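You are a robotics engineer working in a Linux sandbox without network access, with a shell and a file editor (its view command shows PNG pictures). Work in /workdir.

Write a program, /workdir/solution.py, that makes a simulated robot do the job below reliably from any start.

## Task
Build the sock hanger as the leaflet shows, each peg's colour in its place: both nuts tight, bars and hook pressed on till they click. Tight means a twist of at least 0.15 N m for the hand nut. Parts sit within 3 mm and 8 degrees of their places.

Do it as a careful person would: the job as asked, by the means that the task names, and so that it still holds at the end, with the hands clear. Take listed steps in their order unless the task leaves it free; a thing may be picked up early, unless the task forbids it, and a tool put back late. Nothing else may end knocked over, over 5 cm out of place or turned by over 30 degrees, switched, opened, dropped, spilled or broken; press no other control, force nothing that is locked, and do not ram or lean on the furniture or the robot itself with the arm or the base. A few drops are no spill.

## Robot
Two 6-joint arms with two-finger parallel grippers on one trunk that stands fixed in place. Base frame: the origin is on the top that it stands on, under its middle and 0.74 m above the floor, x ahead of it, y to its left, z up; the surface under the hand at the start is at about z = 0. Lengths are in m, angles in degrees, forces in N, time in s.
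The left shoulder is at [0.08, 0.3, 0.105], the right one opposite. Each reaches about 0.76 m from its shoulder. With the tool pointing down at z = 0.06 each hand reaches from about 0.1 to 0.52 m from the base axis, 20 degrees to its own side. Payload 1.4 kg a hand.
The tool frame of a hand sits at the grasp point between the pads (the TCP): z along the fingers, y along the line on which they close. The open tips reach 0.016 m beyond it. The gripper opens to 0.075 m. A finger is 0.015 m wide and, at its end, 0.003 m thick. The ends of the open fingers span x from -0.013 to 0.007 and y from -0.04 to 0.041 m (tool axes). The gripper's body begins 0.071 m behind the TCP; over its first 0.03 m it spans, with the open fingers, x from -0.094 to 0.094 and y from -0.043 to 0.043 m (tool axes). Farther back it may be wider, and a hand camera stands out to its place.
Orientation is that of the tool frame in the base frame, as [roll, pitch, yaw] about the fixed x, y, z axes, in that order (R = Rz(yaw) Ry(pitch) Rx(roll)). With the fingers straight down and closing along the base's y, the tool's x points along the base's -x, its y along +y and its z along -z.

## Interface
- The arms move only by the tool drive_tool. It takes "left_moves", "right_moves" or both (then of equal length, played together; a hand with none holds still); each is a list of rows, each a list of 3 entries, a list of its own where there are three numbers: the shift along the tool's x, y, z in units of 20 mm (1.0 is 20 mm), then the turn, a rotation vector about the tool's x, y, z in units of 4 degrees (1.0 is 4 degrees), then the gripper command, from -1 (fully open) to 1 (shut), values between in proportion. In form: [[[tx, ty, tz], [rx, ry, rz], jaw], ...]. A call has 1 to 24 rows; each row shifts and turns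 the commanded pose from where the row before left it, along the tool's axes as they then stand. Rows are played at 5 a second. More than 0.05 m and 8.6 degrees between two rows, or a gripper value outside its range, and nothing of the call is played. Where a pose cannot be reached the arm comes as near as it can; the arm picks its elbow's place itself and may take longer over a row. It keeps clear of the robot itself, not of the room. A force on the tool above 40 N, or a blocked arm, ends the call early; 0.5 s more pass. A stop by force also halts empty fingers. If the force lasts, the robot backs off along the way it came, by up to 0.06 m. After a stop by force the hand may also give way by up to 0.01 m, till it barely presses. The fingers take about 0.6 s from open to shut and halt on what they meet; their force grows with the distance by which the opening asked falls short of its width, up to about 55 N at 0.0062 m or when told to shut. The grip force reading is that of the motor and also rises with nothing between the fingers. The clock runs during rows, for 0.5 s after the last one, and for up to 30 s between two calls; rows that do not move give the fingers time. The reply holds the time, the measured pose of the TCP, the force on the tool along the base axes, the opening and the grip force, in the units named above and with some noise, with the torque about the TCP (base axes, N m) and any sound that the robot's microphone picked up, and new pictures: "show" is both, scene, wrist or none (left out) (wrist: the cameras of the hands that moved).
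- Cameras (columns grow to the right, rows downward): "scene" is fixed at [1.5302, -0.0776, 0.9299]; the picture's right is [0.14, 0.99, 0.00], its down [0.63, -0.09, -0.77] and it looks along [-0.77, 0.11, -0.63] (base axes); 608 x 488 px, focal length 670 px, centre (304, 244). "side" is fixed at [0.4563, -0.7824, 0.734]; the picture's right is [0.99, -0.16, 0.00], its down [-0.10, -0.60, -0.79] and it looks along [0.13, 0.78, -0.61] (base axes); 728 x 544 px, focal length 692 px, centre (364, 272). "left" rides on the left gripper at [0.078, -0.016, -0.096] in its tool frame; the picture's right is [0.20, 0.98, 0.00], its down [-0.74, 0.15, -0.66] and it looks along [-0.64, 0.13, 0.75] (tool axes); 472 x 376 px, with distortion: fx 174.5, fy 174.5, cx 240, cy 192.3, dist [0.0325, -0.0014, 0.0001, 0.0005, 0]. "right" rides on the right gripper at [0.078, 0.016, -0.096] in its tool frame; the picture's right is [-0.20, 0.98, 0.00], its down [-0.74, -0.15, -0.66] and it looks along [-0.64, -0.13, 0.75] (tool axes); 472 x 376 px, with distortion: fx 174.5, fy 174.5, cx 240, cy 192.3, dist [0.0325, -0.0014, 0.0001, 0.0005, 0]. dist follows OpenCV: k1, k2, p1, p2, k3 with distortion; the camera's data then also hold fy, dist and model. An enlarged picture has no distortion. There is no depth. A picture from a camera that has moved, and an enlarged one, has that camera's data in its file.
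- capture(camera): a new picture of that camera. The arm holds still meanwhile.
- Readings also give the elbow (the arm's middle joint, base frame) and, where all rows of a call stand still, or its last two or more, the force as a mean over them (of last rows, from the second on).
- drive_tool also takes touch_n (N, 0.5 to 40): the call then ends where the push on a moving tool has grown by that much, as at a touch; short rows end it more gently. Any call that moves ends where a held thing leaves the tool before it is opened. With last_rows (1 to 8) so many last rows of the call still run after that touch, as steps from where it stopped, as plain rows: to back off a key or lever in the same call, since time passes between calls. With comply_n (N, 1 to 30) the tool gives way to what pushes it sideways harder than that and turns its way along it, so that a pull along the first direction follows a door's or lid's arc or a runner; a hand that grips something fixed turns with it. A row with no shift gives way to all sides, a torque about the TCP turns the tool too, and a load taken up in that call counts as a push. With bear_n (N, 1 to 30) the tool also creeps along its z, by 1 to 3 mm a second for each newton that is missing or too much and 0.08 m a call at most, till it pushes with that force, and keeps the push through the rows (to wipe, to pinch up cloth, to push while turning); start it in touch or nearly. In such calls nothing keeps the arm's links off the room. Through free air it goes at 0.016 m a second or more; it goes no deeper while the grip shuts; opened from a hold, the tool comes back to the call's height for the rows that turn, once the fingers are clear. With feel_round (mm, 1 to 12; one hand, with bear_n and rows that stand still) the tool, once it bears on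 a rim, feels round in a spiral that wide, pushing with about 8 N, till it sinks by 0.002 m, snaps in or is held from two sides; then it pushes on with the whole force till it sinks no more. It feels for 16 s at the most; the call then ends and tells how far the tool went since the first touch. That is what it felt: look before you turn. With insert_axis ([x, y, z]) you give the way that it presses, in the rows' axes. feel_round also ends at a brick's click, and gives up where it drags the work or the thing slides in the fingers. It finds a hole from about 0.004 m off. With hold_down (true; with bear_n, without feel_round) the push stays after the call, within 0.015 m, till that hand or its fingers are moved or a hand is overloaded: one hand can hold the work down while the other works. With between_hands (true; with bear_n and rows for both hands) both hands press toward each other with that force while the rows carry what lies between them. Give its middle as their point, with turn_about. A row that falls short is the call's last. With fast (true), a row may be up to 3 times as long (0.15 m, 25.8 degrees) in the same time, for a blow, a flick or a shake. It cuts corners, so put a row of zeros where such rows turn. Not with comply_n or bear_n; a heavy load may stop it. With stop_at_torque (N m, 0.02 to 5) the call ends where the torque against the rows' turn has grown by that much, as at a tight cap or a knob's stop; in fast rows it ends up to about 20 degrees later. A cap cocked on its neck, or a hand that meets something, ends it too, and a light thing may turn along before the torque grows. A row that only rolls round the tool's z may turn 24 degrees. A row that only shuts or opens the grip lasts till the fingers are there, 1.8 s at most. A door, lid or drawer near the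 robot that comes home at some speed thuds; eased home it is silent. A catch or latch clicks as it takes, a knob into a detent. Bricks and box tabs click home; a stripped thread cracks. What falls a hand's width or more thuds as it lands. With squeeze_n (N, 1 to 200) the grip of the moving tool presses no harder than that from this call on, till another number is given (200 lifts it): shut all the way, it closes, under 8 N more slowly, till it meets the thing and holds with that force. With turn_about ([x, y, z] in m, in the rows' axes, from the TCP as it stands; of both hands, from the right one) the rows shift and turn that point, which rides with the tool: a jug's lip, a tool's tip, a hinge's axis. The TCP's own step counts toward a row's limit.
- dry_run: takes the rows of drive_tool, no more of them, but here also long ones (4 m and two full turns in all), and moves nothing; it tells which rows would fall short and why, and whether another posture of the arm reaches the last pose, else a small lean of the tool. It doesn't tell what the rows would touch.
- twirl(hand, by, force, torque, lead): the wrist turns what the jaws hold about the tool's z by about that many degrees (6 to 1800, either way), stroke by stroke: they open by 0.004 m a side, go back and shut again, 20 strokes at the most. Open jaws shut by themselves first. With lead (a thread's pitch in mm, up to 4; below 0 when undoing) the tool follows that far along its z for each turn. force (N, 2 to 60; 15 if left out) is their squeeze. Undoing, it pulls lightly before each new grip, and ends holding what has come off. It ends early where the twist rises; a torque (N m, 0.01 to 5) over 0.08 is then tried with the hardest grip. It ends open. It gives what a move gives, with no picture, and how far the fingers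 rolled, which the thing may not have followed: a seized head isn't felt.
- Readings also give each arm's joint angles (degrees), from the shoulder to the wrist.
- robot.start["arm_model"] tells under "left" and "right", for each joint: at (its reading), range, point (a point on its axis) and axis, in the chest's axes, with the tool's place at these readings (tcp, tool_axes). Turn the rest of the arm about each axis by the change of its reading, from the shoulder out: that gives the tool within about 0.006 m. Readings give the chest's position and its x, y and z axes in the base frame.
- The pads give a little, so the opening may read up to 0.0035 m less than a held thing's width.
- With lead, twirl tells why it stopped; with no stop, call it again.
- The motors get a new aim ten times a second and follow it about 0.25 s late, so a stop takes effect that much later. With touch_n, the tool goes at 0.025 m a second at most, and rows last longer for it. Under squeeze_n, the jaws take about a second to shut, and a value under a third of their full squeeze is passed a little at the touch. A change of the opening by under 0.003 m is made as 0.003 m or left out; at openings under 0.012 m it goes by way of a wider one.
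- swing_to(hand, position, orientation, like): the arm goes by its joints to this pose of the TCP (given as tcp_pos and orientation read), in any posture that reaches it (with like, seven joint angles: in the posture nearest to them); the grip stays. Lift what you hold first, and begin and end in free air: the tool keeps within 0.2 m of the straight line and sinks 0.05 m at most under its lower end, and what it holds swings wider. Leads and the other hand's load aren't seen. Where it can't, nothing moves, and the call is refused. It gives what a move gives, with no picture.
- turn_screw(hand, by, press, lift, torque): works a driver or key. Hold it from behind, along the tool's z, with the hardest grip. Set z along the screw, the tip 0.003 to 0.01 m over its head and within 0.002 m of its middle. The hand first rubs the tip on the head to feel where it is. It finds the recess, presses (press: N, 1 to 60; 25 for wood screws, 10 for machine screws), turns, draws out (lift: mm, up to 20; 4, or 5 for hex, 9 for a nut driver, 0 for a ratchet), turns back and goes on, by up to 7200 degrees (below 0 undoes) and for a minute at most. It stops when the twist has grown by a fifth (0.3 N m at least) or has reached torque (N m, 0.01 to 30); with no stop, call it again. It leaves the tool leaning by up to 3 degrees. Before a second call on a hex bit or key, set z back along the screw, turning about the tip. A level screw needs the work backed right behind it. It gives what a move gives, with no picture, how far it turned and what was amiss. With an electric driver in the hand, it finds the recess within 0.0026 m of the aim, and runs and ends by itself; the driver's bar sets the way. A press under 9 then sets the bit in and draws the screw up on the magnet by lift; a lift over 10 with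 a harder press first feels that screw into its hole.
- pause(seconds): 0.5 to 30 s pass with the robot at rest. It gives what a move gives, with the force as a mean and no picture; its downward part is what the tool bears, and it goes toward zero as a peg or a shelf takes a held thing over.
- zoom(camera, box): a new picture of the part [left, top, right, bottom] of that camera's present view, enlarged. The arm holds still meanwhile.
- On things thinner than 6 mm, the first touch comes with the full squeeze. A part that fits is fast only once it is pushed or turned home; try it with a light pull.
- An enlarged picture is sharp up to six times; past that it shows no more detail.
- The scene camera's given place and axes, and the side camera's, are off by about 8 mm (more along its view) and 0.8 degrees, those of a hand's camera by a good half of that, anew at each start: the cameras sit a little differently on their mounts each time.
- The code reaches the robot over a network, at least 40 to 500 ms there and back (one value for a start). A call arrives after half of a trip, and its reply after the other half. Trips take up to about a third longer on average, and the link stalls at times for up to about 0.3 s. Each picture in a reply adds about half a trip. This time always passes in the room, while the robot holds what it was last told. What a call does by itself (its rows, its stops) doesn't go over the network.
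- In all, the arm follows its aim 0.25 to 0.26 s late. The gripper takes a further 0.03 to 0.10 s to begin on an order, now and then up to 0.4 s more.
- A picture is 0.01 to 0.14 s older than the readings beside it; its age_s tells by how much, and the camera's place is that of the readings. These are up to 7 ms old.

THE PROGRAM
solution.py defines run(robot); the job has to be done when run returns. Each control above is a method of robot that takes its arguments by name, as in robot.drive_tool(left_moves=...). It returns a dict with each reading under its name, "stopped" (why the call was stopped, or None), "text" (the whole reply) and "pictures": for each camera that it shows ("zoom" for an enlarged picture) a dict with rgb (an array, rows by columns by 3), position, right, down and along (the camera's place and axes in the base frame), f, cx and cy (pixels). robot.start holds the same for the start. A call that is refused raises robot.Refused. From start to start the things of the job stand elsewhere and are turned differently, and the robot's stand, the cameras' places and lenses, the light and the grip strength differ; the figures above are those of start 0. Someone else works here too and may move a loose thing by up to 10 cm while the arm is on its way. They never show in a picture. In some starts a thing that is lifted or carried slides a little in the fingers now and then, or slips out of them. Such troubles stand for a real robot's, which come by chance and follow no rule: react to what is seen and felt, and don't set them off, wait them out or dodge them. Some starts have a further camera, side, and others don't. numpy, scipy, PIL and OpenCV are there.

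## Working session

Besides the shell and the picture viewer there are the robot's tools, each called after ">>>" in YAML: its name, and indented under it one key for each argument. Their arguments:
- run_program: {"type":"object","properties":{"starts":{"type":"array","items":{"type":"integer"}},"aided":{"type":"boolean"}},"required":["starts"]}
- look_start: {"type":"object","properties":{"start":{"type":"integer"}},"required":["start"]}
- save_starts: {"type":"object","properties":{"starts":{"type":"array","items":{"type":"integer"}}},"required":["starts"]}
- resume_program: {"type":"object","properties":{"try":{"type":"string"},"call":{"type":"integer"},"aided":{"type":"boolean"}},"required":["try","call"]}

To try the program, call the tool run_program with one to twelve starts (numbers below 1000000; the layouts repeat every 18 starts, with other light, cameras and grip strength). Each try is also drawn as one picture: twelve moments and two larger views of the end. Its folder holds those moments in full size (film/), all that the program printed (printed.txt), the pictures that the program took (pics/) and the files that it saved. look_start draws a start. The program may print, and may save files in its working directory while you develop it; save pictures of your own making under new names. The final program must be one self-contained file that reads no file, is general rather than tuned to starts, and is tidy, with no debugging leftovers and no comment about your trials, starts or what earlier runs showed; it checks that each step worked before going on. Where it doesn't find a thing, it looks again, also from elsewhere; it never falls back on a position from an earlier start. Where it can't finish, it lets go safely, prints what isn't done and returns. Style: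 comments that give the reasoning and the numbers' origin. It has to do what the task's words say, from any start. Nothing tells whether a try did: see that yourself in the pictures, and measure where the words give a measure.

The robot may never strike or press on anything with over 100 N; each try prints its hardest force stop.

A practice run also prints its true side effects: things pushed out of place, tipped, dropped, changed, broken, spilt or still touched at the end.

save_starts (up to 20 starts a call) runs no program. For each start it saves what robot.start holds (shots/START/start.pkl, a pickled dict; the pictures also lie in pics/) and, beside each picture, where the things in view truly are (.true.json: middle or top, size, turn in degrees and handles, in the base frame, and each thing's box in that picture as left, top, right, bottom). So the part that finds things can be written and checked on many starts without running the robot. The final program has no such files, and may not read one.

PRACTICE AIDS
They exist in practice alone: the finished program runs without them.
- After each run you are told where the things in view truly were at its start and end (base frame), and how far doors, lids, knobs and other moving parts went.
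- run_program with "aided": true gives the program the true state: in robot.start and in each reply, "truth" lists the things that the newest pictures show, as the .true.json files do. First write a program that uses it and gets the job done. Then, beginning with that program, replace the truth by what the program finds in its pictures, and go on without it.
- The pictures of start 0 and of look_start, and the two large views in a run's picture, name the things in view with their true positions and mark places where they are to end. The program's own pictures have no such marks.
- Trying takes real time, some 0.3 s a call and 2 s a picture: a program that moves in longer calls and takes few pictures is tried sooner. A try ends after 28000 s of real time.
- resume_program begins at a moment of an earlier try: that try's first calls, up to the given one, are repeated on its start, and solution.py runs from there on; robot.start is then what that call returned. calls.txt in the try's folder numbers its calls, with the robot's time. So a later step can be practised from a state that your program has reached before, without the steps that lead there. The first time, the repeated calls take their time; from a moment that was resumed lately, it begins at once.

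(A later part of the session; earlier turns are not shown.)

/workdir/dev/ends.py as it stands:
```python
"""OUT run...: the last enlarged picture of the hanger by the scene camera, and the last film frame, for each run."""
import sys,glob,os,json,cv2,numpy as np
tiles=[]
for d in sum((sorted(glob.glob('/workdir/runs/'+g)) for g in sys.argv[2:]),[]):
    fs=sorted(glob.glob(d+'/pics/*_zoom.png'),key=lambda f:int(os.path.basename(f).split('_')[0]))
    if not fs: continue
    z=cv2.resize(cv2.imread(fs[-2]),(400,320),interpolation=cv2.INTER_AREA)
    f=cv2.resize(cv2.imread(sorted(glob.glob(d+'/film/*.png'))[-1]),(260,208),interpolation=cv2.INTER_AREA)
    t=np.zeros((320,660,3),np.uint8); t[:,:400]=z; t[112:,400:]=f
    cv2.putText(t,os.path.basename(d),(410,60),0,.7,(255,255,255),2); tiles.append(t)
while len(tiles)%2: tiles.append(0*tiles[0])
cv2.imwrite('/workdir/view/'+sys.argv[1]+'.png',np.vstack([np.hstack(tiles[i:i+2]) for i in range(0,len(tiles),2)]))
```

>>> run_program:
  starts: [0,1,2,3,4,5,6,7,8,9,10,11]

```text
start 0: the program ran to its end; ended at 1004 s after 514 calls; force stops 0; side effects: none; picture: runs/059_start0/film.png
truly, at the start (base frame, m): hanging peg middle [0.387, 0.187, 0.055], turned 135.0 degrees; hanging peg middle [0.29, 0.089, 0.055], turned 135.0 degrees; hanging peg middle [0.324, 0.185, 0.055], turned 135.0 degrees; hanging peg middle [0.42, 0.219, 0.055], turned 135.0 degrees; hanging peg middle [0.322, 0.122, 0.055], turned 135.0 degrees; hanging peg middle [0.356, 0.218, 0.055], turned 135.0 degrees; hanging peg middle [0.259, 0.12, 0.055], turned 135.0 degrees; hanging peg middle [0.355, 0.154, 0.055], turned 135.0 degrees; hanging peg middle [0.389, 0.25, 0.055], turned 135.0 degrees; hanging peg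 middle [0.291, 0.153, 0.055], turned 135.0 degrees; hanger post middle [0.318, 0.269, 0.038], turned -135.0 degrees; cross bar middle [0.761, -0.252, 0.027], turned 135.0 degrees; cross bar middle [0.732, -0.223, 0.027], turned 135.0 degrees; cross bar middle [0.703, -0.194, 0.027], turned 135.0 degrees; cross bar middle [0.674, -0.165, 0.027], turned 135.0 degrees; hand nut middle [0.608, 0.042, 0.019], turned 135.0 degrees
truly, at the end (base frame, m): hanging peg middle [0.388, 0.186, 0.055], turned 135.0 degrees; hanging peg middle [0.29, 0.089, 0.055], turned 135.0 degrees; hanging peg middle [0.325, 0.186, 0.055], turned 135.0 degrees; hanging peg middle [0.421, 0.218, 0.055], turned 135.0 degrees; hanging peg middle [0.322, 0.123, 0.055], turned 134.0 degrees; hanging peg middle [0.357, 0.218, 0.055], turned 134.0 degrees; hanging peg middle [0.258, 0.121, 0.055], turned 134.0 degrees; hanging peg middle [0.356, 0.154, 0.055], turned 135.0 degrees; hanging peg middle [0.389, 0.25, 0.055], turned 135.0 degrees; hanging peg middle [0.292, 0.153, 0.055], turned 135.0 degrees; hanger post middle [0.515, -0.009, 0.117], turned 135.0 degrees; cross bar middle [0.758, -0.253, 0.027], turned 135.0 degrees; cross bar middle [0.73, -0.223, 0.027], turned 135.0 degrees; cross bar middle [0.701, -0.194, 0.027], turned 135.0 degrees; cross bar middle [0.672, -0.165, 0.027], turned 135.0 degrees; hand nut middle [0.488, 0.02, 0.106], turned 88.0 degrees
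Trying again, as the nut is not where it was.
[514 1002s] summary ['SECRET [ 128. -143.    3.', 'SECRET [-114. -154.   19.', 'TROUBLE the nut is not where it was', 'FOUND nut [ 128. -143.    0.', 'FOUND nut [-39.  -1. 103.']

start 1: the program ran to its end; ended at 1138 s after 541 calls; force stops 0; side effects: none; picture: runs/059_start1/film.png
truly, at the start (base frame, m): hanging peg middle [0.387, 0.187, 0.055], turned 135.0 degrees; hanging peg middle [0.29, 0.089, 0.055], turned 135.0 degrees; hanging peg middle [0.324, 0.185, 0.055], turned 135.0 degrees; hanging peg middle [0.42, 0.219, 0.055], turned 135.0 degrees; hanging peg middle [0.322, 0.122, 0.055], turned 135.0 degrees; hanging peg middle [0.356, 0.218, 0.055], turned 135.0 degrees; hanging peg middle [0.259, 0.12, 0.055], turned 135.0 degrees; hanging peg middle [0.355, 0.154, 0.055], turned 135.0 degrees; hanging peg middle [0.389, 0.25, 0.055], turned 135.0 degrees; hanging peg middle [0.291, 0.153, 0.055], turned 135.0 degrees; hanger post middle [0.318, 0.269, 0.038], turned -135.0 degrees; cross bar middle [0.761, -0.252, 0.027], turned 135.0 degrees; cross bar middle [0.732, -0.223, 0.027], turned 135.0 degrees; cross bar middle [0.703, -0.194, 0.027], turned 135.0 degrees; cross bar middle [0.674, -0.165, 0.027], turned 135.0 degrees; hand nut middle [0.608, 0.042, 0.019], turned 135.0 degrees
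truly, at the end (base frame, m): hanging peg middle [0.387, 0.187, 0.055], turned 135.0 degrees; hanging peg middle [0.289, 0.09, 0.055], turned 134.0 degrees; hanging peg middle [0.323, 0.186, 0.055], turned 135.0 degrees; hanging peg middle [0.419, 0.22, 0.055], turned 135.0 degrees; hanging peg middle [0.322, 0.122, 0.055], turned 135.0 degrees; hanging peg middle [0.356, 0.218, 0.055], turned 135.0 degrees; hanging peg middle [0.258, 0.121, 0.055], turned 134.0 degrees; hanging peg middle [0.355, 0.155, 0.055], turned 135.0 degrees; hanging peg middle [0.388, 0.251, 0.055], turned 134.0 degrees; hanging peg middle [0.291, 0.153, 0.055], turned 135.0 degrees; hanger post middle [0.514, -0.006, 0.117], turned 135.0 degrees; cross bar middle [0.758, -0.252, 0.027], turned 135.0 degrees; cross bar middle [0.73, -0.223, 0.027], turned 135.0 degrees; cross bar middle [0.701, -0.194, 0.027], turned 135.0 degrees; cross bar middle [0.672, -0.165, 0.027], turned 135.0 degrees; hand nut middle [0.487, 0.021, 0.106], turned 117.0 degrees
Trying again, as the nut is not where it was.
[541 1135s] summary ['SECRET [  25. -132.   11.', 'SECRET [ -91. -291.    3.', 'TROUBLE the nut is not where it was', 'FOUND nut [  15. -134.   11.', 'FOUND nut [-57. -98.   8.']

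start 2: the program ran to its end; ended at 1065 s after 525 calls; force stops 0; side effects: none; picture: runs/059_start2/film.png
truly, at the start (base frame, m): hanging peg middle [0.387, 0.187, 0.055], turned 135.0 degrees; hanging peg middle [0.29, 0.089, 0.055], turned 135.0 degrees; hanging peg middle [0.324, 0.185, 0.055], turned 135.0 degrees; hanging peg middle [0.42, 0.219, 0.055], turned 135.0 degrees; hanging peg middle [0.322, 0.122, 0.055], turned 135.0 degrees; hanging peg middle [0.356, 0.218, 0.055], turned 135.0 degrees; hanging peg middle [0.259, 0.12, 0.055], turned 135.0 degrees; hanging peg middle [0.355, 0.154, 0.055], turned 135.0 degrees; hanging peg middle [0.389, 0.25, 0.055], turned 135.0 degrees; hanging peg middle [0.291, 0.153, 0.055], turned 135.0 degrees; hanger post middle [0.318, 0.269, 0.038], turned -135.0 degrees; cross bar middle [0.761, -0.252, 0.027], turned 135.0 degrees; cross bar middle [0.732, -0.223, 0.027], turned 135.0 degrees; cross bar middle [0.703, -0.194, 0.027], turned 135.0 degrees; cross bar middle [0.674, -0.165, 0.027], turned 135.0 degrees; hand nut middle [0.608, 0.042, 0.019], turned 135.0 degrees
truly, at the end (base frame, m): hanging peg middle [0.388, 0.188, 0.055], turned 135.0 degrees; hanging peg middle [0.289, 0.09, 0.055], turned 135.0 degrees; hanging peg middle [0.324, 0.186, 0.055], turned 135.0 degrees; hanging peg middle [0.421, 0.219, 0.055], turned 135.0 degrees; hanging peg middle [0.322, 0.123, 0.055], turned 135.0 degrees; hanging peg middle [0.357, 0.218, 0.055], turned 136.0 degrees; hanging peg middle [0.259, 0.122, 0.055], turned 135.0 degrees; hanging peg middle [0.355, 0.155, 0.055], turned 135.0 degrees; hanging peg middle [0.389, 0.251, 0.055], turned 134.0 degrees; hanging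 peg middle [0.291, 0.154, 0.055], turned 135.0 degrees; hanger post middle [0.515, -0.006, 0.117], turned 135.0 degrees; cross bar middle [0.759, -0.252, 0.027], turned 135.0 degrees; cross bar middle [0.73, -0.223, 0.027], turned 135.0 degrees; cross bar middle [0.701, -0.193, 0.027], turned 135.0 degrees; cross bar middle [0.672, -0.164, 0.027], turned 135.0 degrees; hand nut middle [0.542, -0.033, 0.106], turned 40.0 degrees
Trying again, as the nut is not where it was.
[525 1063s] summary ['SECRET [  23. -263.   19.', 'SECRET [ -98. -268.    3.', 'TROUBLE the nut is not where it was', 'FOUND nut [ -99. -268.    0.', 'FOUND nut [-59. -99.   8.']

start 3: the program ran to its end; ended at 1015 s after 518 calls; force stops 0; side effects: none; picture: runs/059_start3/film.png
truly, at the start (base frame, m): hanging peg middle [0.387, 0.187, 0.055], turned 135.0 degrees; hanging peg middle [0.29, 0.089, 0.055], turned 135.0 degrees; hanging peg middle [0.324, 0.185, 0.055], turned 135.0 degrees; hanging peg middle [0.42, 0.219, 0.055], turned 135.0 degrees; hanging peg middle [0.322, 0.122, 0.055], turned 135.0 degrees; hanging peg middle [0.356, 0.218, 0.055], turned 135.0 degrees; hanging peg middle [0.259, 0.12, 0.055], turned 135.0 degrees; hanging peg middle [0.355, 0.154, 0.055], turned 135.0 degrees; hanging peg middle [0.389, 0.25, 0.055], turned 135.0 degrees; hanging peg middle [0.291, 0.153, 0.055], turned 135.0 degrees; hanger post middle [0.318, 0.269, 0.038], turned -135.0 degrees; cross bar middle [0.761, -0.252, 0.027], turned 135.0 degrees; cross bar middle [0.732, -0.223, 0.027], turned 135.0 degrees; cross bar middle [0.703, -0.194, 0.027], turned 135.0 degrees; cross bar middle [0.674, -0.165, 0.027], turned 135.0 degrees; hand nut middle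 [0.608, 0.042, 0.019], turned 135.0 degrees
truly, at the end (base frame, m): hanging peg middle [0.387, 0.188, 0.055], turned 132.0 degrees; hanging peg middle [0.289, 0.091, 0.055], turned 134.0 degrees; hanging peg middle [0.323, 0.187, 0.055], turned 134.0 degrees; hanging peg middle [0.42, 0.221, 0.055], turned 134.0 degrees; hanging peg middle [0.322, 0.123, 0.055], turned 136.0 degrees; hanging peg middle [0.356, 0.22, 0.055], turned 135.0 degrees; hanging peg middle [0.257, 0.123, 0.055], turned 134.0 degrees; hanging peg middle [0.354, 0.156, 0.055], turned 134.0 degrees; hanging peg middle [0.389, 0.251, 0.055], turned 134.0 degrees; hanging peg middle [0.29, 0.155, 0.055], turned 135.0 degrees; hanger post middle [0.513, -0.006, 0.117], turned 135.0 degrees; cross bar middle [0.758, -0.253, 0.027], turned 135.0 degrees; cross bar middle [0.729, -0.223, 0.027], turned 135.0 degrees; cross bar middle [0.7, -0.194, 0.027], turned 135.0 degrees; cross bar middle [0.671, -0.165, 0.027], turned 135.0 degrees; hand nut middle [0.541, -0.033, 0.106], turned 145.0 degrees
Trying again, as the nut is not where it was.
[518 1014s] summary ['SECRET [  62. -243.   19.', 'SECRET [-105. -162.    3.', 'TROUBLE the nut is not where it was', 'FOUND nut [-104. -163.    0.', 'FOUND nut [-38.  -0. 102.']

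start 4: the program ran to its end; ended at 1020 s after 486 calls; force stops 0; side effects: none; picture: runs/059_start4/film.png
truly, at the start (base frame, m): hanging peg middle [0.387, 0.187, 0.055], turned 135.0 degrees; hanging peg middle [0.29, 0.089, 0.055], turned 135.0 degrees; hanging peg middle [0.324, 0.185, 0.055], turned 135.0 degrees; hanging peg middle [0.42, 0.219, 0.055], turned 135.0 degrees; hanging peg middle [0.322, 0.122, 0.055], turned 135.0 degrees; hanging peg middle [0.356, 0.218, 0.055], turned 135.0 degrees; hanging peg middle [0.259, 0.12, 0.055], turned 135.0 degrees; hanging peg middle [0.355, 0.154, 0.055], turned 135.0 degrees; hanging peg middle [0.389, 0.25, 0.055], turned 135.0 degrees; hanging peg middle [0.291, 0.153, 0.055], turned 135.0 degrees; hanger post middle [0.318, 0.269, 0.038], turned -135.0 degrees; cross bar middle [0.761, -0.252, 0.027], turned 135.0 degrees; cross bar middle [0.732, -0.223, 0.027], turned 135.0 degrees; cross bar middle [0.703, -0.194, 0.027], turned 135.0 degrees; cross bar middle [0.674, -0.165, 0.027], turned 135.0 degrees; hand nut middle [0.608, 0.042, 0.019], turned 135.0 degrees
truly, at the end (base frame, m): hanging peg middle [0.387, 0.187, 0.055], turned 135.0 degrees; hanging peg middle [0.289, 0.09, 0.055], turned 135.0 degrees; hanging peg middle [0.324, 0.186, 0.055], turned 135.0 degrees; hanging peg middle [0.42, 0.219, 0.055], turned 135.0 degrees; hanging peg middle [0.322, 0.122, 0.055], turned 135.0 degrees; hanging peg middle [0.356, 0.218, 0.055], turned 135.0 degrees; hanging peg middle [0.258, 0.121, 0.055], turned 135.0 degrees; hanging peg middle [0.355, 0.155, 0.055], turned 134.0 degrees; hanging peg middle [0.389, 0.251, 0.055], turned 135.0 degrees; hanging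 peg middle [0.291, 0.153, 0.055], turned 135.0 degrees; hanger post middle [0.515, -0.007, 0.117], turned 135.0 degrees; cross bar middle [0.76, -0.252, 0.027], turned 135.0 degrees; cross bar middle [0.731, -0.223, 0.027], turned 135.0 degrees; cross bar middle [0.702, -0.194, 0.027], turned 135.0 degrees; cross bar middle [0.673, -0.165, 0.027], turned 135.0 degrees; hand nut middle [0.488, 0.02, 0.106], turned -154.0 degrees
Trying again, as the nut is not where it was.
[486 1018s] summary ['SECRET [  30. -103.   27.', 'SECRET [ -58. -269.   19.', 'TROUBLE the nut is not where it was', 'FOUND nut [   2. -168.   11.', 'FOUND nut [ 38.   0. 101.', 'FOUND nut [-38.  -0. 101.']

start 5: the program ran to its end; ended at 913 s after 471 calls; force stops 0; side effects: none; picture: runs/059_start5/film.png
truly, at the start (base frame, m): hanging peg middle [0.387, 0.187, 0.055], turned 135.0 degrees; hanging peg middle [0.29, 0.089, 0.055], turned 135.0 degrees; hanging peg middle [0.324, 0.185, 0.055], turned 135.0 degrees; hanging peg middle [0.42, 0.219, 0.055], turned 135.0 degrees; hanging peg middle [0.322, 0.122, 0.055], turned 135.0 degrees; hanging peg middle [0.356, 0.218, 0.055], turned 135.0 degrees; hanging peg middle [0.259, 0.12, 0.055], turned 135.0 degrees; hanging peg middle [0.355, 0.154, 0.055], turned 135.0 degrees; hanging peg middle [0.389, 0.25, 0.055], turned 135.0 degrees; hanging peg middle [0.291, 0.153, 0.055], turned 135.0 degrees; hanger post middle [0.318, 0.269, 0.038], turned -135.0 degrees; cross bar middle [0.761, -0.252, 0.027], turned 135.0 degrees; cross bar middle [0.732, -0.223, 0.027], turned 135.0 degrees; cross bar middle [0.703, -0.194, 0.027], turned 135.0 degrees; cross bar middle [0.674, -0.165, 0.027], turned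 135.0 degrees; hand nut middle [0.608, 0.042, 0.019], turned 135.0 degrees
truly, at the end (base frame, m): hanging peg middle [0.387, 0.188, 0.055], turned 135.0 degrees; hanging peg middle [0.289, 0.091, 0.055], turned 134.0 degrees; hanging peg middle [0.323, 0.187, 0.055], turned 135.0 degrees; hanging peg middle [0.42, 0.221, 0.055], turned 135.0 degrees; hanging peg middle [0.322, 0.123, 0.055], turned 135.0 degrees; hanging peg middle [0.356, 0.22, 0.055], turned 135.0 degrees; hanging peg middle [0.258, 0.122, 0.055], turned 135.0 degrees; hanging peg middle [0.355, 0.156, 0.055], turned 135.0 degrees; hanging peg middle [0.389, 0.252, 0.055], turned 135.0 degrees; hanging peg middle [0.291, 0.155, 0.055], turned 135.0 degrees; hanger post middle [0.515, -0.007, 0.117], turned 135.0 degrees; cross bar middle [0.758, -0.252, 0.027], turned 135.0 degrees; cross bar middle [0.729, -0.222, 0.027], turned 135.0 degrees; cross bar middle [0.701, -0.193, 0.027], turned 135.0 degrees; cross bar middle [0.672, -0.164, 0.027], turned 135.0 degrees; hand nut middle [0.488, 0.021, 0.106], turned 125.0 degrees
Trying again, as the nut is not where it was.
[471 912s] summary ['SECRET [  87. -166.    3.', 'SECRET [-117. -192.    3.', 'TROUBLE the nut is not where it was', 'FOUND nut [  87. -166.    0.']

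start 6: the program ran to its end; ended at 1076 s after 520 calls; force stops 0; side effects: none; picture: runs/059_start6/film.png
truly, at the start (base frame, m): hanging peg middle [0.387, 0.187, 0.055], turned 135.0 degrees; hanging peg middle [0.29, 0.089, 0.055], turned 135.0 degrees; hanging peg middle [0.324, 0.185, 0.055], turned 135.0 degrees; hanging peg middle [0.42, 0.219, 0.055], turned 135.0 degrees; hanging peg middle [0.322, 0.122, 0.055], turned 135.0 degrees; hanging peg middle [0.356, 0.218, 0.055], turned 135.0 degrees; hanging peg middle [0.259, 0.12, 0.055], turned 135.0 degrees; hanging peg middle [0.355, 0.154, 0.055], turned 135.0 degrees; hanging peg middle [0.389, 0.25, 0.055], turned 135.0 degrees; hanging peg middle [0.291, 0.153, 0.055], turned 135.0 degrees; hanger post middle [0.318, 0.269, 0.038], turned -135.0 degrees; cross bar middle [0.761, -0.252, 0.027], turned 135.0 degrees; cross bar middle [0.732, -0.223, 0.027], turned 135.0 degrees; cross bar middle [0.703, -0.194, 0.027], turned 135.0 degrees; cross bar middle [0.674, -0.165, 0.027], turned 135.0 degrees; hand nut middle [0.608, 0.042, 0.019], turned 135.0 degrees
truly, at the end (base frame, m): hanging peg middle [0.387, 0.187, 0.055], turned 135.0 degrees; hanging peg middle [0.29, 0.09, 0.055], turned 135.0 degrees; hanging peg middle [0.324, 0.186, 0.055], turned 135.0 degrees; hanging peg middle [0.42, 0.219, 0.055], turned 135.0 degrees; hanging peg middle [0.322, 0.122, 0.055], turned 135.0 degrees; hanging peg middle [0.356, 0.218, 0.055], turned 135.0 degrees; hanging peg middle [0.258, 0.121, 0.055], turned 135.0 degrees; hanging peg middle [0.355, 0.155, 0.055], turned 134.0 degrees; hanging peg middle [0.389, 0.25, 0.055], turned 135.0 degrees; hanging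 peg middle [0.291, 0.153, 0.055], turned 135.0 degrees; hanger post middle [0.514, -0.006, 0.117], turned 135.0 degrees; cross bar middle [0.759, -0.252, 0.027], turned 135.0 degrees; cross bar middle [0.73, -0.223, 0.027], turned 135.0 degrees; cross bar middle [0.701, -0.194, 0.027], turned 135.0 degrees; cross bar middle [0.672, -0.165, 0.027], turned 135.0 degrees; hand nut middle [0.541, -0.034, 0.106], turned 133.0 degrees
Trying again, as the nut is not where it was.
[520 1074s] summary ['SECRET [  97. -238.   19.', 'SECRET [ -29. -123.   11.', 'TROUBLE the nut is not where it was', 'FOUND nut [ -27. -120.    8.', 'FOUND nut [ -62. -103.    8.']

start 7: the program ran to its end; ended at 1016 s after 509 calls; force stops 0; side effects: none; picture: runs/059_start7/film.png
truly, at the start (base frame, m): hanging peg middle [0.387, 0.187, 0.055], turned 135.0 degrees; hanging peg middle [0.29, 0.089, 0.055], turned 135.0 degrees; hanging peg middle [0.324, 0.185, 0.055], turned 135.0 degrees; hanging peg middle [0.42, 0.219, 0.055], turned 135.0 degrees; hanging peg middle [0.322, 0.122, 0.055], turned 135.0 degrees; hanging peg middle [0.356, 0.218, 0.055], turned 135.0 degrees; hanging peg middle [0.259, 0.12, 0.055], turned 135.0 degrees; hanging peg middle [0.355, 0.154, 0.055], turned 135.0 degrees; hanging peg middle [0.389, 0.25, 0.055], turned 135.0 degrees; hanging peg middle [0.291, 0.153, 0.055], turned 135.0 degrees; hanger post middle [0.318, 0.269, 0.038], turned -135.0 degrees; cross bar middle [0.761, -0.252, 0.027], turned 135.0 degrees; cross bar middle [0.732, -0.223, 0.027], turned 135.0 degrees; cross bar middle [0.703, -0.194, 0.027], turned 135.0 degrees; cross bar middle [0.674, -0.165, 0.027], turned 135.0 degrees; hand nut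 middle [0.608, 0.042, 0.019], turned 135.0 degrees
truly, at the end (base frame, m): hanging peg middle [0.389, 0.188, 0.055], turned 134.0 degrees; hanging peg middle [0.29, 0.091, 0.055], turned 134.0 degrees; hanging peg middle [0.325, 0.187, 0.055], turned 134.0 degrees; hanging peg middle [0.421, 0.22, 0.055], turned 134.0 degrees; hanging peg middle [0.323, 0.123, 0.055], turned 134.0 degrees; hanging peg middle [0.358, 0.219, 0.055], turned 135.0 degrees; hanging peg middle [0.259, 0.123, 0.055], turned 134.0 degrees; hanging peg middle [0.356, 0.155, 0.055], turned 134.0 degrees; hanging peg middle [0.39, 0.252, 0.055], turned 134.0 degrees; hanging peg middle [0.292, 0.155, 0.055], turned 134.0 degrees; hanger post middle [0.514, -0.006, 0.117], turned 134.0 degrees; cross bar middle [0.757, -0.252, 0.027], turned 135.0 degrees; cross bar middle [0.728, -0.223, 0.027], turned 135.0 degrees; cross bar middle [0.7, -0.194, 0.027], turned 135.0 degrees; cross bar middle [0.671, -0.165, 0.027], turned 135.0 degrees; hand nut middle [0.488, 0.021, 0.106], turned 143.0 degrees
Trying again, as the nut is not where it was.
[509 1016s] summary ['SECRET [ 101. -160.    3.', 'SECRET [ -40. -250.   19.', 'TROUBLE the nut is not where it was', 'FOUND nut [ 104. -162.    0.', 'FOUND nut [-37.  -0. 103.']

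start 8: the program ran to its end; ended at 1201 s after 522 calls; force stops 0; side effects: none; picture: runs/059_start8/film.png
truly, at the start (base frame, m): hanging peg middle [0.387, 0.187, 0.055], turned 135.0 degrees; hanging peg middle [0.29, 0.089, 0.055], turned 135.0 degrees; hanging peg middle [0.324, 0.185, 0.055], turned 135.0 degrees; hanging peg middle [0.42, 0.219, 0.055], turned 135.0 degrees; hanging peg middle [0.322, 0.122, 0.055], turned 135.0 degrees; hanging peg middle [0.356, 0.218, 0.055], turned 135.0 degrees; hanging peg middle [0.259, 0.12, 0.055], turned 135.0 degrees; hanging peg middle [0.355, 0.154, 0.055], turned 135.0 degrees; hanging peg middle [0.389, 0.25, 0.055], turned 135.0 degrees; hanging peg middle [0.291, 0.153, 0.055], turned 135.0 degrees; hanger post middle [0.318, 0.269, 0.038], turned -135.0 degrees; cross bar middle [0.761, -0.252, 0.027], turned 135.0 degrees; cross bar middle [0.732, -0.223, 0.027], turned 135.0 degrees; cross bar middle [0.703, -0.194, 0.027], turned 135.0 degrees; cross bar middle [0.674, -0.165, 0.027], turned 135.0 degrees; hand nut middle [0.608, 0.042, 0.019], turned 135.0 degrees
truly, at the end (base frame, m): hanging peg middle [0.387, 0.187, 0.055], turned 134.0 degrees; hanging peg middle [0.29, 0.09, 0.055], turned 135.0 degrees; hanging peg middle [0.323, 0.186, 0.055], turned 135.0 degrees; hanging peg middle [0.419, 0.22, 0.055], turned 135.0 degrees; hanging peg middle [0.322, 0.122, 0.055], turned 135.0 degrees; hanging peg middle [0.356, 0.219, 0.055], turned 134.0 degrees; hanging peg middle [0.258, 0.121, 0.055], turned 135.0 degrees; hanging peg middle [0.354, 0.155, 0.055], turned 135.0 degrees; hanging peg middle [0.388, 0.251, 0.055], turned 134.0 degrees; hanging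 peg middle [0.29, 0.154, 0.055], turned 135.0 degrees; hanger post middle [0.514, -0.006, 0.117], turned 135.0 degrees; cross bar middle [0.759, -0.252, 0.027], turned 135.0 degrees; cross bar middle [0.73, -0.223, 0.027], turned 135.0 degrees; cross bar middle [0.702, -0.194, 0.027], turned 135.0 degrees; cross bar middle [0.673, -0.165, 0.027], turned 135.0 degrees; hand nut middle [0.488, 0.02, 0.106], turned -104.0 degrees
Trying again, as the nut is not where it was.
[522 1199s] summary ['SECRET [  42. -129.   27.', 'SECRET [-122. -244.   19.', 'TROUBLE the nut is not where it was', 'FOUND nut [  83. -151.   11.', 'FOUND nut [ -20. -101.    8.', 'FOUND nut [-38.  -1. 100.']

start 9: the program ran to its end; ended at 1367 s after 561 calls; force stops 0; side effects: none; picture: runs/059_start9/film.png
truly, at the start (base frame, m): hanging peg middle [0.388, 0.187, 0.055], turned 135.0 degrees; hanging peg middle [0.29, 0.089, 0.055], turned 135.0 degrees; hanging peg middle [0.324, 0.186, 0.055], turned 135.0 degrees; hanging peg middle [0.42, 0.219, 0.055], turned 135.0 degrees; hanging peg middle [0.323, 0.122, 0.055], turned 135.0 degrees; hanging peg middle [0.357, 0.218, 0.055], turned 135.0 degrees; hanging peg middle [0.259, 0.121, 0.055], turned 135.0 degrees; hanging peg middle [0.355, 0.154, 0.055], turned 135.0 degrees; hanging peg middle [0.389, 0.251, 0.055], turned 135.0 degrees; hanging peg middle [0.292, 0.153, 0.055], turned 135.0 degrees; hanger post middle [0.319, 0.269, 0.038], turned -135.0 degrees; cross bar middle [0.761, -0.252, 0.027], turned 135.0 degrees; cross bar middle [0.732, -0.223, 0.027], turned 135.0 degrees; cross bar middle [0.703, -0.194, 0.027], turned 135.0 degrees; cross bar middle [0.674, -0.165, 0.027], turned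 135.0 degrees; hand nut middle [0.608, 0.043, 0.019], turned 135.0 degrees
truly, at the end (base frame, m): hanging peg middle [0.388, 0.188, 0.055], turned 134.0 degrees; hanging peg middle [0.29, 0.092, 0.055], turned 134.0 degrees; hanging peg middle [0.325, 0.187, 0.055], turned 134.0 degrees; hanging peg middle [0.421, 0.22, 0.055], turned 134.0 degrees; hanging peg middle [0.322, 0.124, 0.055], turned 134.0 degrees; hanging peg middle [0.357, 0.22, 0.055], turned 134.0 degrees; hanging peg middle [0.259, 0.123, 0.055], turned 134.0 degrees; hanging peg middle [0.355, 0.156, 0.055], turned 134.0 degrees; hanging peg middle [0.39, 0.252, 0.055], turned 134.0 degrees; hanging peg middle [0.291, 0.156, 0.055], turned 134.0 degrees; hanger post middle [0.514, -0.007, 0.117], turned 134.0 degrees; cross bar middle [0.757, -0.252, 0.027], turned 135.0 degrees; cross bar middle [0.728, -0.223, 0.027], turned 135.0 degrees; cross bar middle [0.699, -0.194, 0.027], turned 135.0 degrees; cross bar middle [0.671, -0.165, 0.027], turned 135.0 degrees; hand nut middle [0.487, 0.02, 0.106], turned 142.0 degrees
Trying again, as the nut is not where it was.
[561 1363s] summary ['SECRET [ 101. -199.   19.', 'SECRET [ -89. -238.   19.', 'TROUBLE the nut is not where it was', 'FOUND nut [  98. -196.   11.', 'FOUND nut [ 38.  -0. 103.', 'FOUND nut [-36.  -0. 102.']

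start 10: the program ran to its end; ended at 1116 s after 554 calls; force stops 0; side effects: none; picture: runs/059_start10/film.png
truly, at the start (base frame, m): hanging peg middle [0.387, 0.187, 0.055], turned 135.0 degrees; hanging peg middle [0.29, 0.089, 0.055], turned 135.0 degrees; hanging peg middle [0.324, 0.185, 0.055], turned 135.0 degrees; hanging peg middle [0.42, 0.219, 0.055], turned 135.0 degrees; hanging peg middle [0.323, 0.121, 0.055], turned 135.0 degrees; hanging peg middle [0.356, 0.218, 0.055], turned 135.0 degrees; hanging peg middle [0.259, 0.12, 0.055], turned 135.0 degrees; hanging peg middle [0.355, 0.154, 0.055], turned 135.0 degrees; hanging peg middle [0.389, 0.25, 0.055], turned 135.0 degrees; hanging peg middle [0.292, 0.152, 0.055], turned 135.0 degrees; hanger post middle [0.318, 0.269, 0.038], turned -135.0 degrees; cross bar middle [0.761, -0.252, 0.027], turned 135.0 degrees; cross bar middle [0.732, -0.223, 0.027], turned 135.0 degrees; cross bar middle [0.703, -0.194, 0.027], turned 135.0 degrees; cross bar middle [0.674, -0.165, 0.027], turned 135.0 degrees; hand nut middle [0.608, 0.042, 0.019], turned 135.0 degrees
truly, at the end (base frame, m): hanging peg middle [0.388, 0.189, 0.055], turned 134.0 degrees; hanging peg middle [0.289, 0.092, 0.055], turned 134.0 degrees; hanging peg middle [0.325, 0.189, 0.055], turned 134.0 degrees; hanging peg middle [0.421, 0.22, 0.055], turned 134.0 degrees; hanging peg middle [0.322, 0.124, 0.055], turned 134.0 degrees; hanging peg middle [0.357, 0.22, 0.055], turned 134.0 degrees; hanging peg middle [0.258, 0.124, 0.055], turned 134.0 degrees; hanging peg middle [0.355, 0.156, 0.055], turned 135.0 degrees; hanging peg middle [0.39, 0.252, 0.055], turned 134.0 degrees; hanging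 peg middle [0.292, 0.157, 0.055], turned 134.0 degrees; hanger post middle [0.514, -0.007, 0.117], turned 135.0 degrees; cross bar middle [0.756, -0.252, 0.027], turned 135.0 degrees; cross bar middle [0.728, -0.223, 0.027], turned 135.0 degrees; cross bar middle [0.699, -0.194, 0.027], turned 135.0 degrees; cross bar middle [0.67, -0.165, 0.027], turned 135.0 degrees; hand nut middle [0.541, -0.033, 0.106], turned -158.0 degrees
Trying again, as the nut is not where it was.
[554 1115s] summary ['SECRET [  80. -246.   19.', 'SECRET [ -91. -254.   19.', 'TROUBLE the nut is not where it was', 'FOUND nut [-106. -261.   15.', 'FOUND nut [ 38.   0. 102.', 'FOUND nut [-39.  -0. 103.']

start 11: the program ran to its end; ended at 993 s after 460 calls; force stops 0; side effects: none; picture: runs/059_start11/film.png
truly, at the start (base frame, m): hanging peg middle [0.388, 0.187, 0.055], turned 135.0 degrees; hanging peg middle [0.29, 0.089, 0.055], turned 135.0 degrees; hanging peg middle [0.324, 0.185, 0.055], turned 135.0 degrees; hanging peg middle [0.42, 0.219, 0.055], turned 135.0 degrees; hanging peg middle [0.322, 0.122, 0.055], turned 135.0 degrees; hanging peg middle [0.356, 0.218, 0.055], turned 135.0 degrees; hanging peg middle [0.259, 0.12, 0.055], turned 135.0 degrees; hanging peg middle [0.355, 0.154, 0.055], turned 135.0 degrees; hanging peg middle [0.389, 0.25, 0.055], turned 135.0 degrees; hanging peg middle [0.291, 0.153, 0.055], turned 135.0 degrees; hanger post middle [0.318, 0.269, 0.038], turned -135.0 degrees; cross bar middle [0.761, -0.252, 0.027], turned 135.0 degrees; cross bar middle [0.732, -0.223, 0.027], turned 135.0 degrees; cross bar middle [0.703, -0.194, 0.027], turned 135.0 degrees; cross bar middle [0.674, -0.165, 0.027], turned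 135.0 degrees; hand nut middle [0.608, 0.042, 0.019], turned 135.0 degrees
truly, at the end (base frame, m): hanging peg middle [0.387, 0.187, 0.055], turned 135.0 degrees; hanging peg middle [0.29, 0.089, 0.055], turned 135.0 degrees; hanging peg middle [0.324, 0.186, 0.055], turned 135.0 degrees; hanging peg middle [0.42, 0.22, 0.055], turned 135.0 degrees; hanging peg middle [0.323, 0.122, 0.055], turned 135.0 degrees; hanging peg middle [0.356, 0.219, 0.055], turned 135.0 degrees; hanging peg middle [0.259, 0.121, 0.055], turned 135.0 degrees; hanging peg middle [0.355, 0.154, 0.055], turned 135.0 degrees; hanging peg middle [0.389, 0.251, 0.055], turned 135.0 degrees; hanging peg middle [0.292, 0.153, 0.055], turned 135.0 degrees; hanger post middle [0.515, -0.006, 0.117], turned 135.0 degrees; cross bar middle [0.76, -0.252, 0.027], turned 135.0 degrees; cross bar middle [0.731, -0.223, 0.027], turned 135.0 degrees; cross bar middle [0.702, -0.194, 0.027], turned 135.0 degrees; cross bar middle [0.673, -0.165, 0.027], turned 135.0 degrees; hand nut middle [0.488, 0.02, 0.106], turned 114.0 degrees
Trying again, as the nut is not where it was.
[460 991s] summary ['SECRET [ 106. -154.    3.', 'SECRET [ -97. -198.    3.', 'TROUBLE the nut is not where it was', 'FOUND nut [ 106. -155.    0.']
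```

```bash
cd /workdir; python3 dev/ends.py m102 '059_*'; for s in 1 4 8 9 10; do echo == $s; grep -E "SECRET|TROUBLE|FOUND|\] plan nut|stance|strays" runs/059_start$s/trace.txt | cut -c1-220; done
```

```text
== 1
[55 125s] plan nut 0.9 254 [('left', [-31.0, 100.0, 8.0], (41, 15), 69), ('left', [25.0, -132.0, 11.0], (41, -3), 63)]
[69 152s] SECRET [  25. -132.   11.] 0
[69 152s] plan nut 1.1 153 [('left', [30.0, 100.0, 8.0], (47, 6), 56), ('left', [-91.0, -291.0, 3.0], (47, -20), 98)]
[82 174s] SECRET [ -91. -291.    3.] 0
[115 228s] plan nut 2.7 641 [('right', [1.0, -191.0, 0.0], (47, 112), 111), ('right', [38.0, 0.0, 105.0], (47, 79), 50)]
[125 247s] TROUBLE the nut is not where it was
[131 260s] strays ['nut']
[139 277s] stance [0.68 0.66 0.29 1.07 0.34 0.39 0.52 0.37 0.36 0.48 0.33 0.28 0.41 0.42 1.1 ]
[146 301s] stance [1.51 1.57 1.05 1.14 0.93 0.85 1.01 1.36 1.36 1.36 1.08 0.95 0.91 1.18 1.11]
[146 301s] FOUND nut [  15. -134.   11.] lean 90 az -111
[146 301s] plan nut 7.1 384 [('right', [15.0, -134.0, 11.0], (51, 69), 119), ('right', [-60.0, -100.0, 8.0], (39, 149), 72)]
[168 366s] strays []
[175 382s] stance [1.42 1.48 0.99 0.93 0.82 0.78 0.79 1.   0.98 0.94 0.82 0.72 0.72 0.95 0.95]
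[175 382s] FOUND nut [-57. -98.   8.] lean 0 az -151
[175 382s] plan nut 2.7 433 [('right', [-57.0, -98.0, 8.0], (50, 70), 109), ('right', [38.0, 1.0, 105.0], (50, 89), 53)]
[416 834s] plan nut 2.2 378 [('left', [-90.0, -291.0, 1.0], (38, -22), 85), ('left', [-38.0, -1.0, 105.0], (38, 12), 56)]
[541 1135s] strays []
[541 1135s] summary ['SECRET [  25. -132.   11.', 'SECRET [ -91. -291.    3.', 'TROUBLE the nut is not where it was', 'FOUND nut [  15. -134.   11.', 'FOUND nut [-57. -98.   8.']
== 4
[54 115s] plan nut 0.8 204 [('left', [-30.0, 100.0, 8.0], (35, 7), 58), ('left', [30.0, -103.0, 27.0], (49, 13), 82)]
[70 143s] SECRET [  30. -103.   27.] 60
[70 143s] plan nut 1.2 149 [('left', [30.0, 100.0, 8.0], (44, 13), 53), ('left', [-58.0, -269.0, 19.0], (49, -17), 106)]
[83 168s] SECRET [ -58. -269.   19.] 60
[114 216s] plan nut 2.6 623 [('right', [33.0, -182.0, 0.0], (47, 110), 111), ('right', [38.0, 1.0, 106.0], (46, 89), 54)]
[118 231s] TROUBLE the nut is not where it was
[124 234s] strays ['nut']
[131 247s] stance [1.04 1.22 0.81 1.08 0.86 0.97 1.   1.53 1.51 1.52 0.8  0.75 0.84 1.08 1.09]
[145 282s] stance [1.38 1.15 0.79 1.12 1.14 0.9  0.94 0.96 1.42 1.4  1.41 0.85 0.84 0.85 1.11]
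[145 282s] FOUND nut [   2. -168.   11.] lean 90 az 52
[145 282s] plan nut 3.3 227 [('right', [2.0, -168.0, 11.0], (3, -129), 55), ('right', [38.0, 0.0, 105.0], (86, 89), 107)]
[172 345s] strays []
[177 359s] FOUND nut [ 38.   0. 101.] lean 1 az 81
[346 697s] plan nut 3.1 251 [('right', [-57.0, -261.0, 11.0], (3, -88), 89), ('right', [-38.0, -0.0, 105.0], (87, 109), 105)]
[372 740s] strays []
[381 764s] FOUND nut [-38.  -0. 101.] lean 0 az -18
[486 1018s] strays []
[486 1018s] summary ['SECRET [  30. -103.   27.', 'SECRET [ -58. -269.   19.', 'TROUBLE the nut is not where it was', 'FOUND nut [   2. -168.   11.', 'FOUND nut [ 38.   0. 101.', 'FOUND nut [-38.  -0. 101.']
== 8
[53 119s] plan nut 0.8 213 [('left', [-30.0, 100.0, 8.0], (35, 10), 60), ('left', [42.0, -129.0, 27.0], (72, 25), 88)]
[66 146s] SECRET [  42. -129.   27.] 75
[66 146s] plan nut 1.3 159 [('left', [29.0, 100.0, 8.0], (44, 10), 55), ('left', [-122.0, -244.0, 19.0], (40, 0), 114)]
[81 174s] SECRET [-122. -244.   19.] 75
[115 229s] plan nut 2.4 697 [('right', [36.0, -191.0, 0.0], (44, 111), 114), ('right', [38.0, -0.0, 105.0], (44, 90), 59)]
[122 247s] TROUBLE the nut is not where it was
[128 251s] strays ['nut']
[141 301s] stance [1.02 0.94 0.51 1.32 1.31 1.32 0.61 0.67 0.64 0.87 0.88 0.53 0.52 0.69 1.3 ]
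[154 363s] stance [0.81 0.81 0.36 0.61 0.62 0.64 0.77 0.86 0.8  0.58 0.65 0.63 1.26 1.29 1.3 ]
[154 363s] FOUND nut [  83. -151.   11.] lean 90 az -75
[154 363s] plan nut 7.0 441 [('right', [83.0, -151.0, 11.0], (51, 105), 111), ('right', [-20.0, -100.0, 8.0], (39, 150), 80)]
[176 433s] strays []
[184 454s] stance [1.29 1.32 1.01 0.65 0.65 0.73 0.78 0.77 0.73 0.8  0.8  0.78 0.75 0.74 0.75]
[184 454s] FOUND nut [ -20. -101.    8.] lean 0 az 67
[184 454s] plan nut 2.4 522 [('right', [-20.0, -101.0, 8.0], (41, 70), 106), ('right', [38.0, -0.0, 105.0], (41, 90), 53)]
[383 868s] plan nut 3.5 307 [('right', [-128.0, -239.0, 11.0], (6, 37), 114), ('right', [-38.0, -1.0, 105.0], (85, 70), 114)]
[410 916s] strays []
[416 934s] FOUND nut [-38.  -1. 100.] lean 2 az -91
[522 1199s] strays []
[522 1199s] summary ['SECRET [  42. -129.   27.', 'SECRET [-122. -244.   19.', 'TROUBLE the nut is not where it was', 'FOUND nut [  83. -151.   11.', 'FOUND nut [ -20. -101.    8.', 'FOUND nut [-38.  -1. 100.']
== 9
[54 135s] plan nut 0.9 300 [('left', [-30.0, 100.0, 8.0], (35, 14), 59), ('left', [101.0, -199.0, 19.0], (49, -15), 60)]
[69 171s] SECRET [ 101. -199.   19.] 60
[69 171s] plan nut 5.3 144 [('left', [30.0, 100.0, 8.0], (56, -29), 43), ('left', [-89.0, -238.0, 19.0], (41, -85), 41)]
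[84 203s] SECRET [ -89. -238.   19.] 75
[116 264s] plan nut 2.5 624 [('right', [39.0, -199.0, -0.0], (47, 22), 114), ('right', [38.0, 0.0, 105.0], (47, 90), 55)]
[126 282s] TROUBLE the nut is not where it was
[132 294s] strays ['nut']
[140 315s] stance [0.53 0.55 0.37 0.76 0.8  0.74 0.2  0.34 0.35 1.   1.   0.99 0.36 0.35 0.37]
[147 345s] stance [1.38 1.26 0.8  0.8  0.79 1.13 1.   1.38 1.45 1.16 0.79 1.   0.82 1.   1.02]
[147 345s] FOUND nut [  98. -196.   11.] lean 90 az 112
[147 345s] plan nut 3.3 117 [('right', [98.0, -196.0, 11.0], (3, -67), 56), ('right', [38.0, 0.0, 105.0], (87, 90), 106)]
[174 405s] strays []
[179 419s] FOUND nut [ 38.  -0. 103.] lean 0 az 34
[409 966s] plan nut 3.3 206 [('right', [-87.0, -239.0, 11.0], (3, -128), 86), ('right', [-38.0, -1.0, 105.0], (88, 50), 104)]
[440 1018s] strays []
[445 1030s] FOUND nut [-36.  -0. 102.] lean 1 az -71
[561 1363s] strays []
[561 1363s] summary ['SECRET [ 101. -199.   19.', 'SECRET [ -89. -238.   19.', 'TROUBLE the nut is not where it was', 'FOUND nut [  98. -196.   11.', 'FOUND nut [ 38.  -0. 103.', 'FOUND nut [-36.  -0. 102.']
== 10
[53 106s] plan nut 0.8 252 [('left', [-31.0, 100.0, 8.0], (35, 15), 63), ('left', [80.0, -246.0, 19.0], (43, -24), 59)]
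[69 133s] SECRET [  80. -246.   19.] 60
[69 133s] plan nut 1.0 136 [('left', [30.0, 100.0, 8.0], (44, 2), 55), ('left', [-91.0, -254.0, 19.0], (42, -14), 108)]
[83 157s] SECRET [ -91. -254.   19.] 60
[115 203s] plan nut 2.6 670 [('right', [35.0, -195.0, 0.0], (47, 105), 113), ('right', [38.0, 0.0, 106.0], (47, 90), 52)]
[119 218s] TROUBLE the nut is not where it was
[125 220s] strays ['nut']
[133 239s] stance [-0.28 -0.24 -0.15 -0.07 -0.09 -0.23 -0.23 -0.24 -0.25 -0.25 -0.25 -0.23 -0.23 -0.24 -0.16]
[146 296s] stance [0.87 0.83 0.57 1.04 1.04 0.96 0.6  0.82 0.79 1.29 1.29 1.28 1.03 0.71 0.72]
[146 296s] FOUND nut [-106. -261.   15.] lean 90 az -90
[146 296s] plan nut 4.5 749 [('left', [-106.0, -261.0, 15.0], (0, 0), 37), ('left', [38.0, 0.0, 106.0], (90, 70), 69)]
[174 370s] strays []
[179 377s] FOUND nut [ 38.   0. 102.] lean 0 az 73
[391 761s] plan nut 3.3 117 [('right', [120.0, -225.0, 11.0], (6, -50), 64), ('right', [-38.0, -1.0, 105.0], (85, 50), 101)]
[424 802s] strays []
[429 809s] FOUND nut [-39.  -0. 103.] lean 1 az -85
[554 1115s] strays []
[554 1115s] summary ['SECRET [  80. -246.   19.', 'SECRET [ -91. -254.   19.', 'TROUBLE the nut is not where it was', 'FOUND nut [-106. -261.   15.', 'FOUND nut [ 38.   0. 102.', 'FOUND nut [-39.  -0. 103.']
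```

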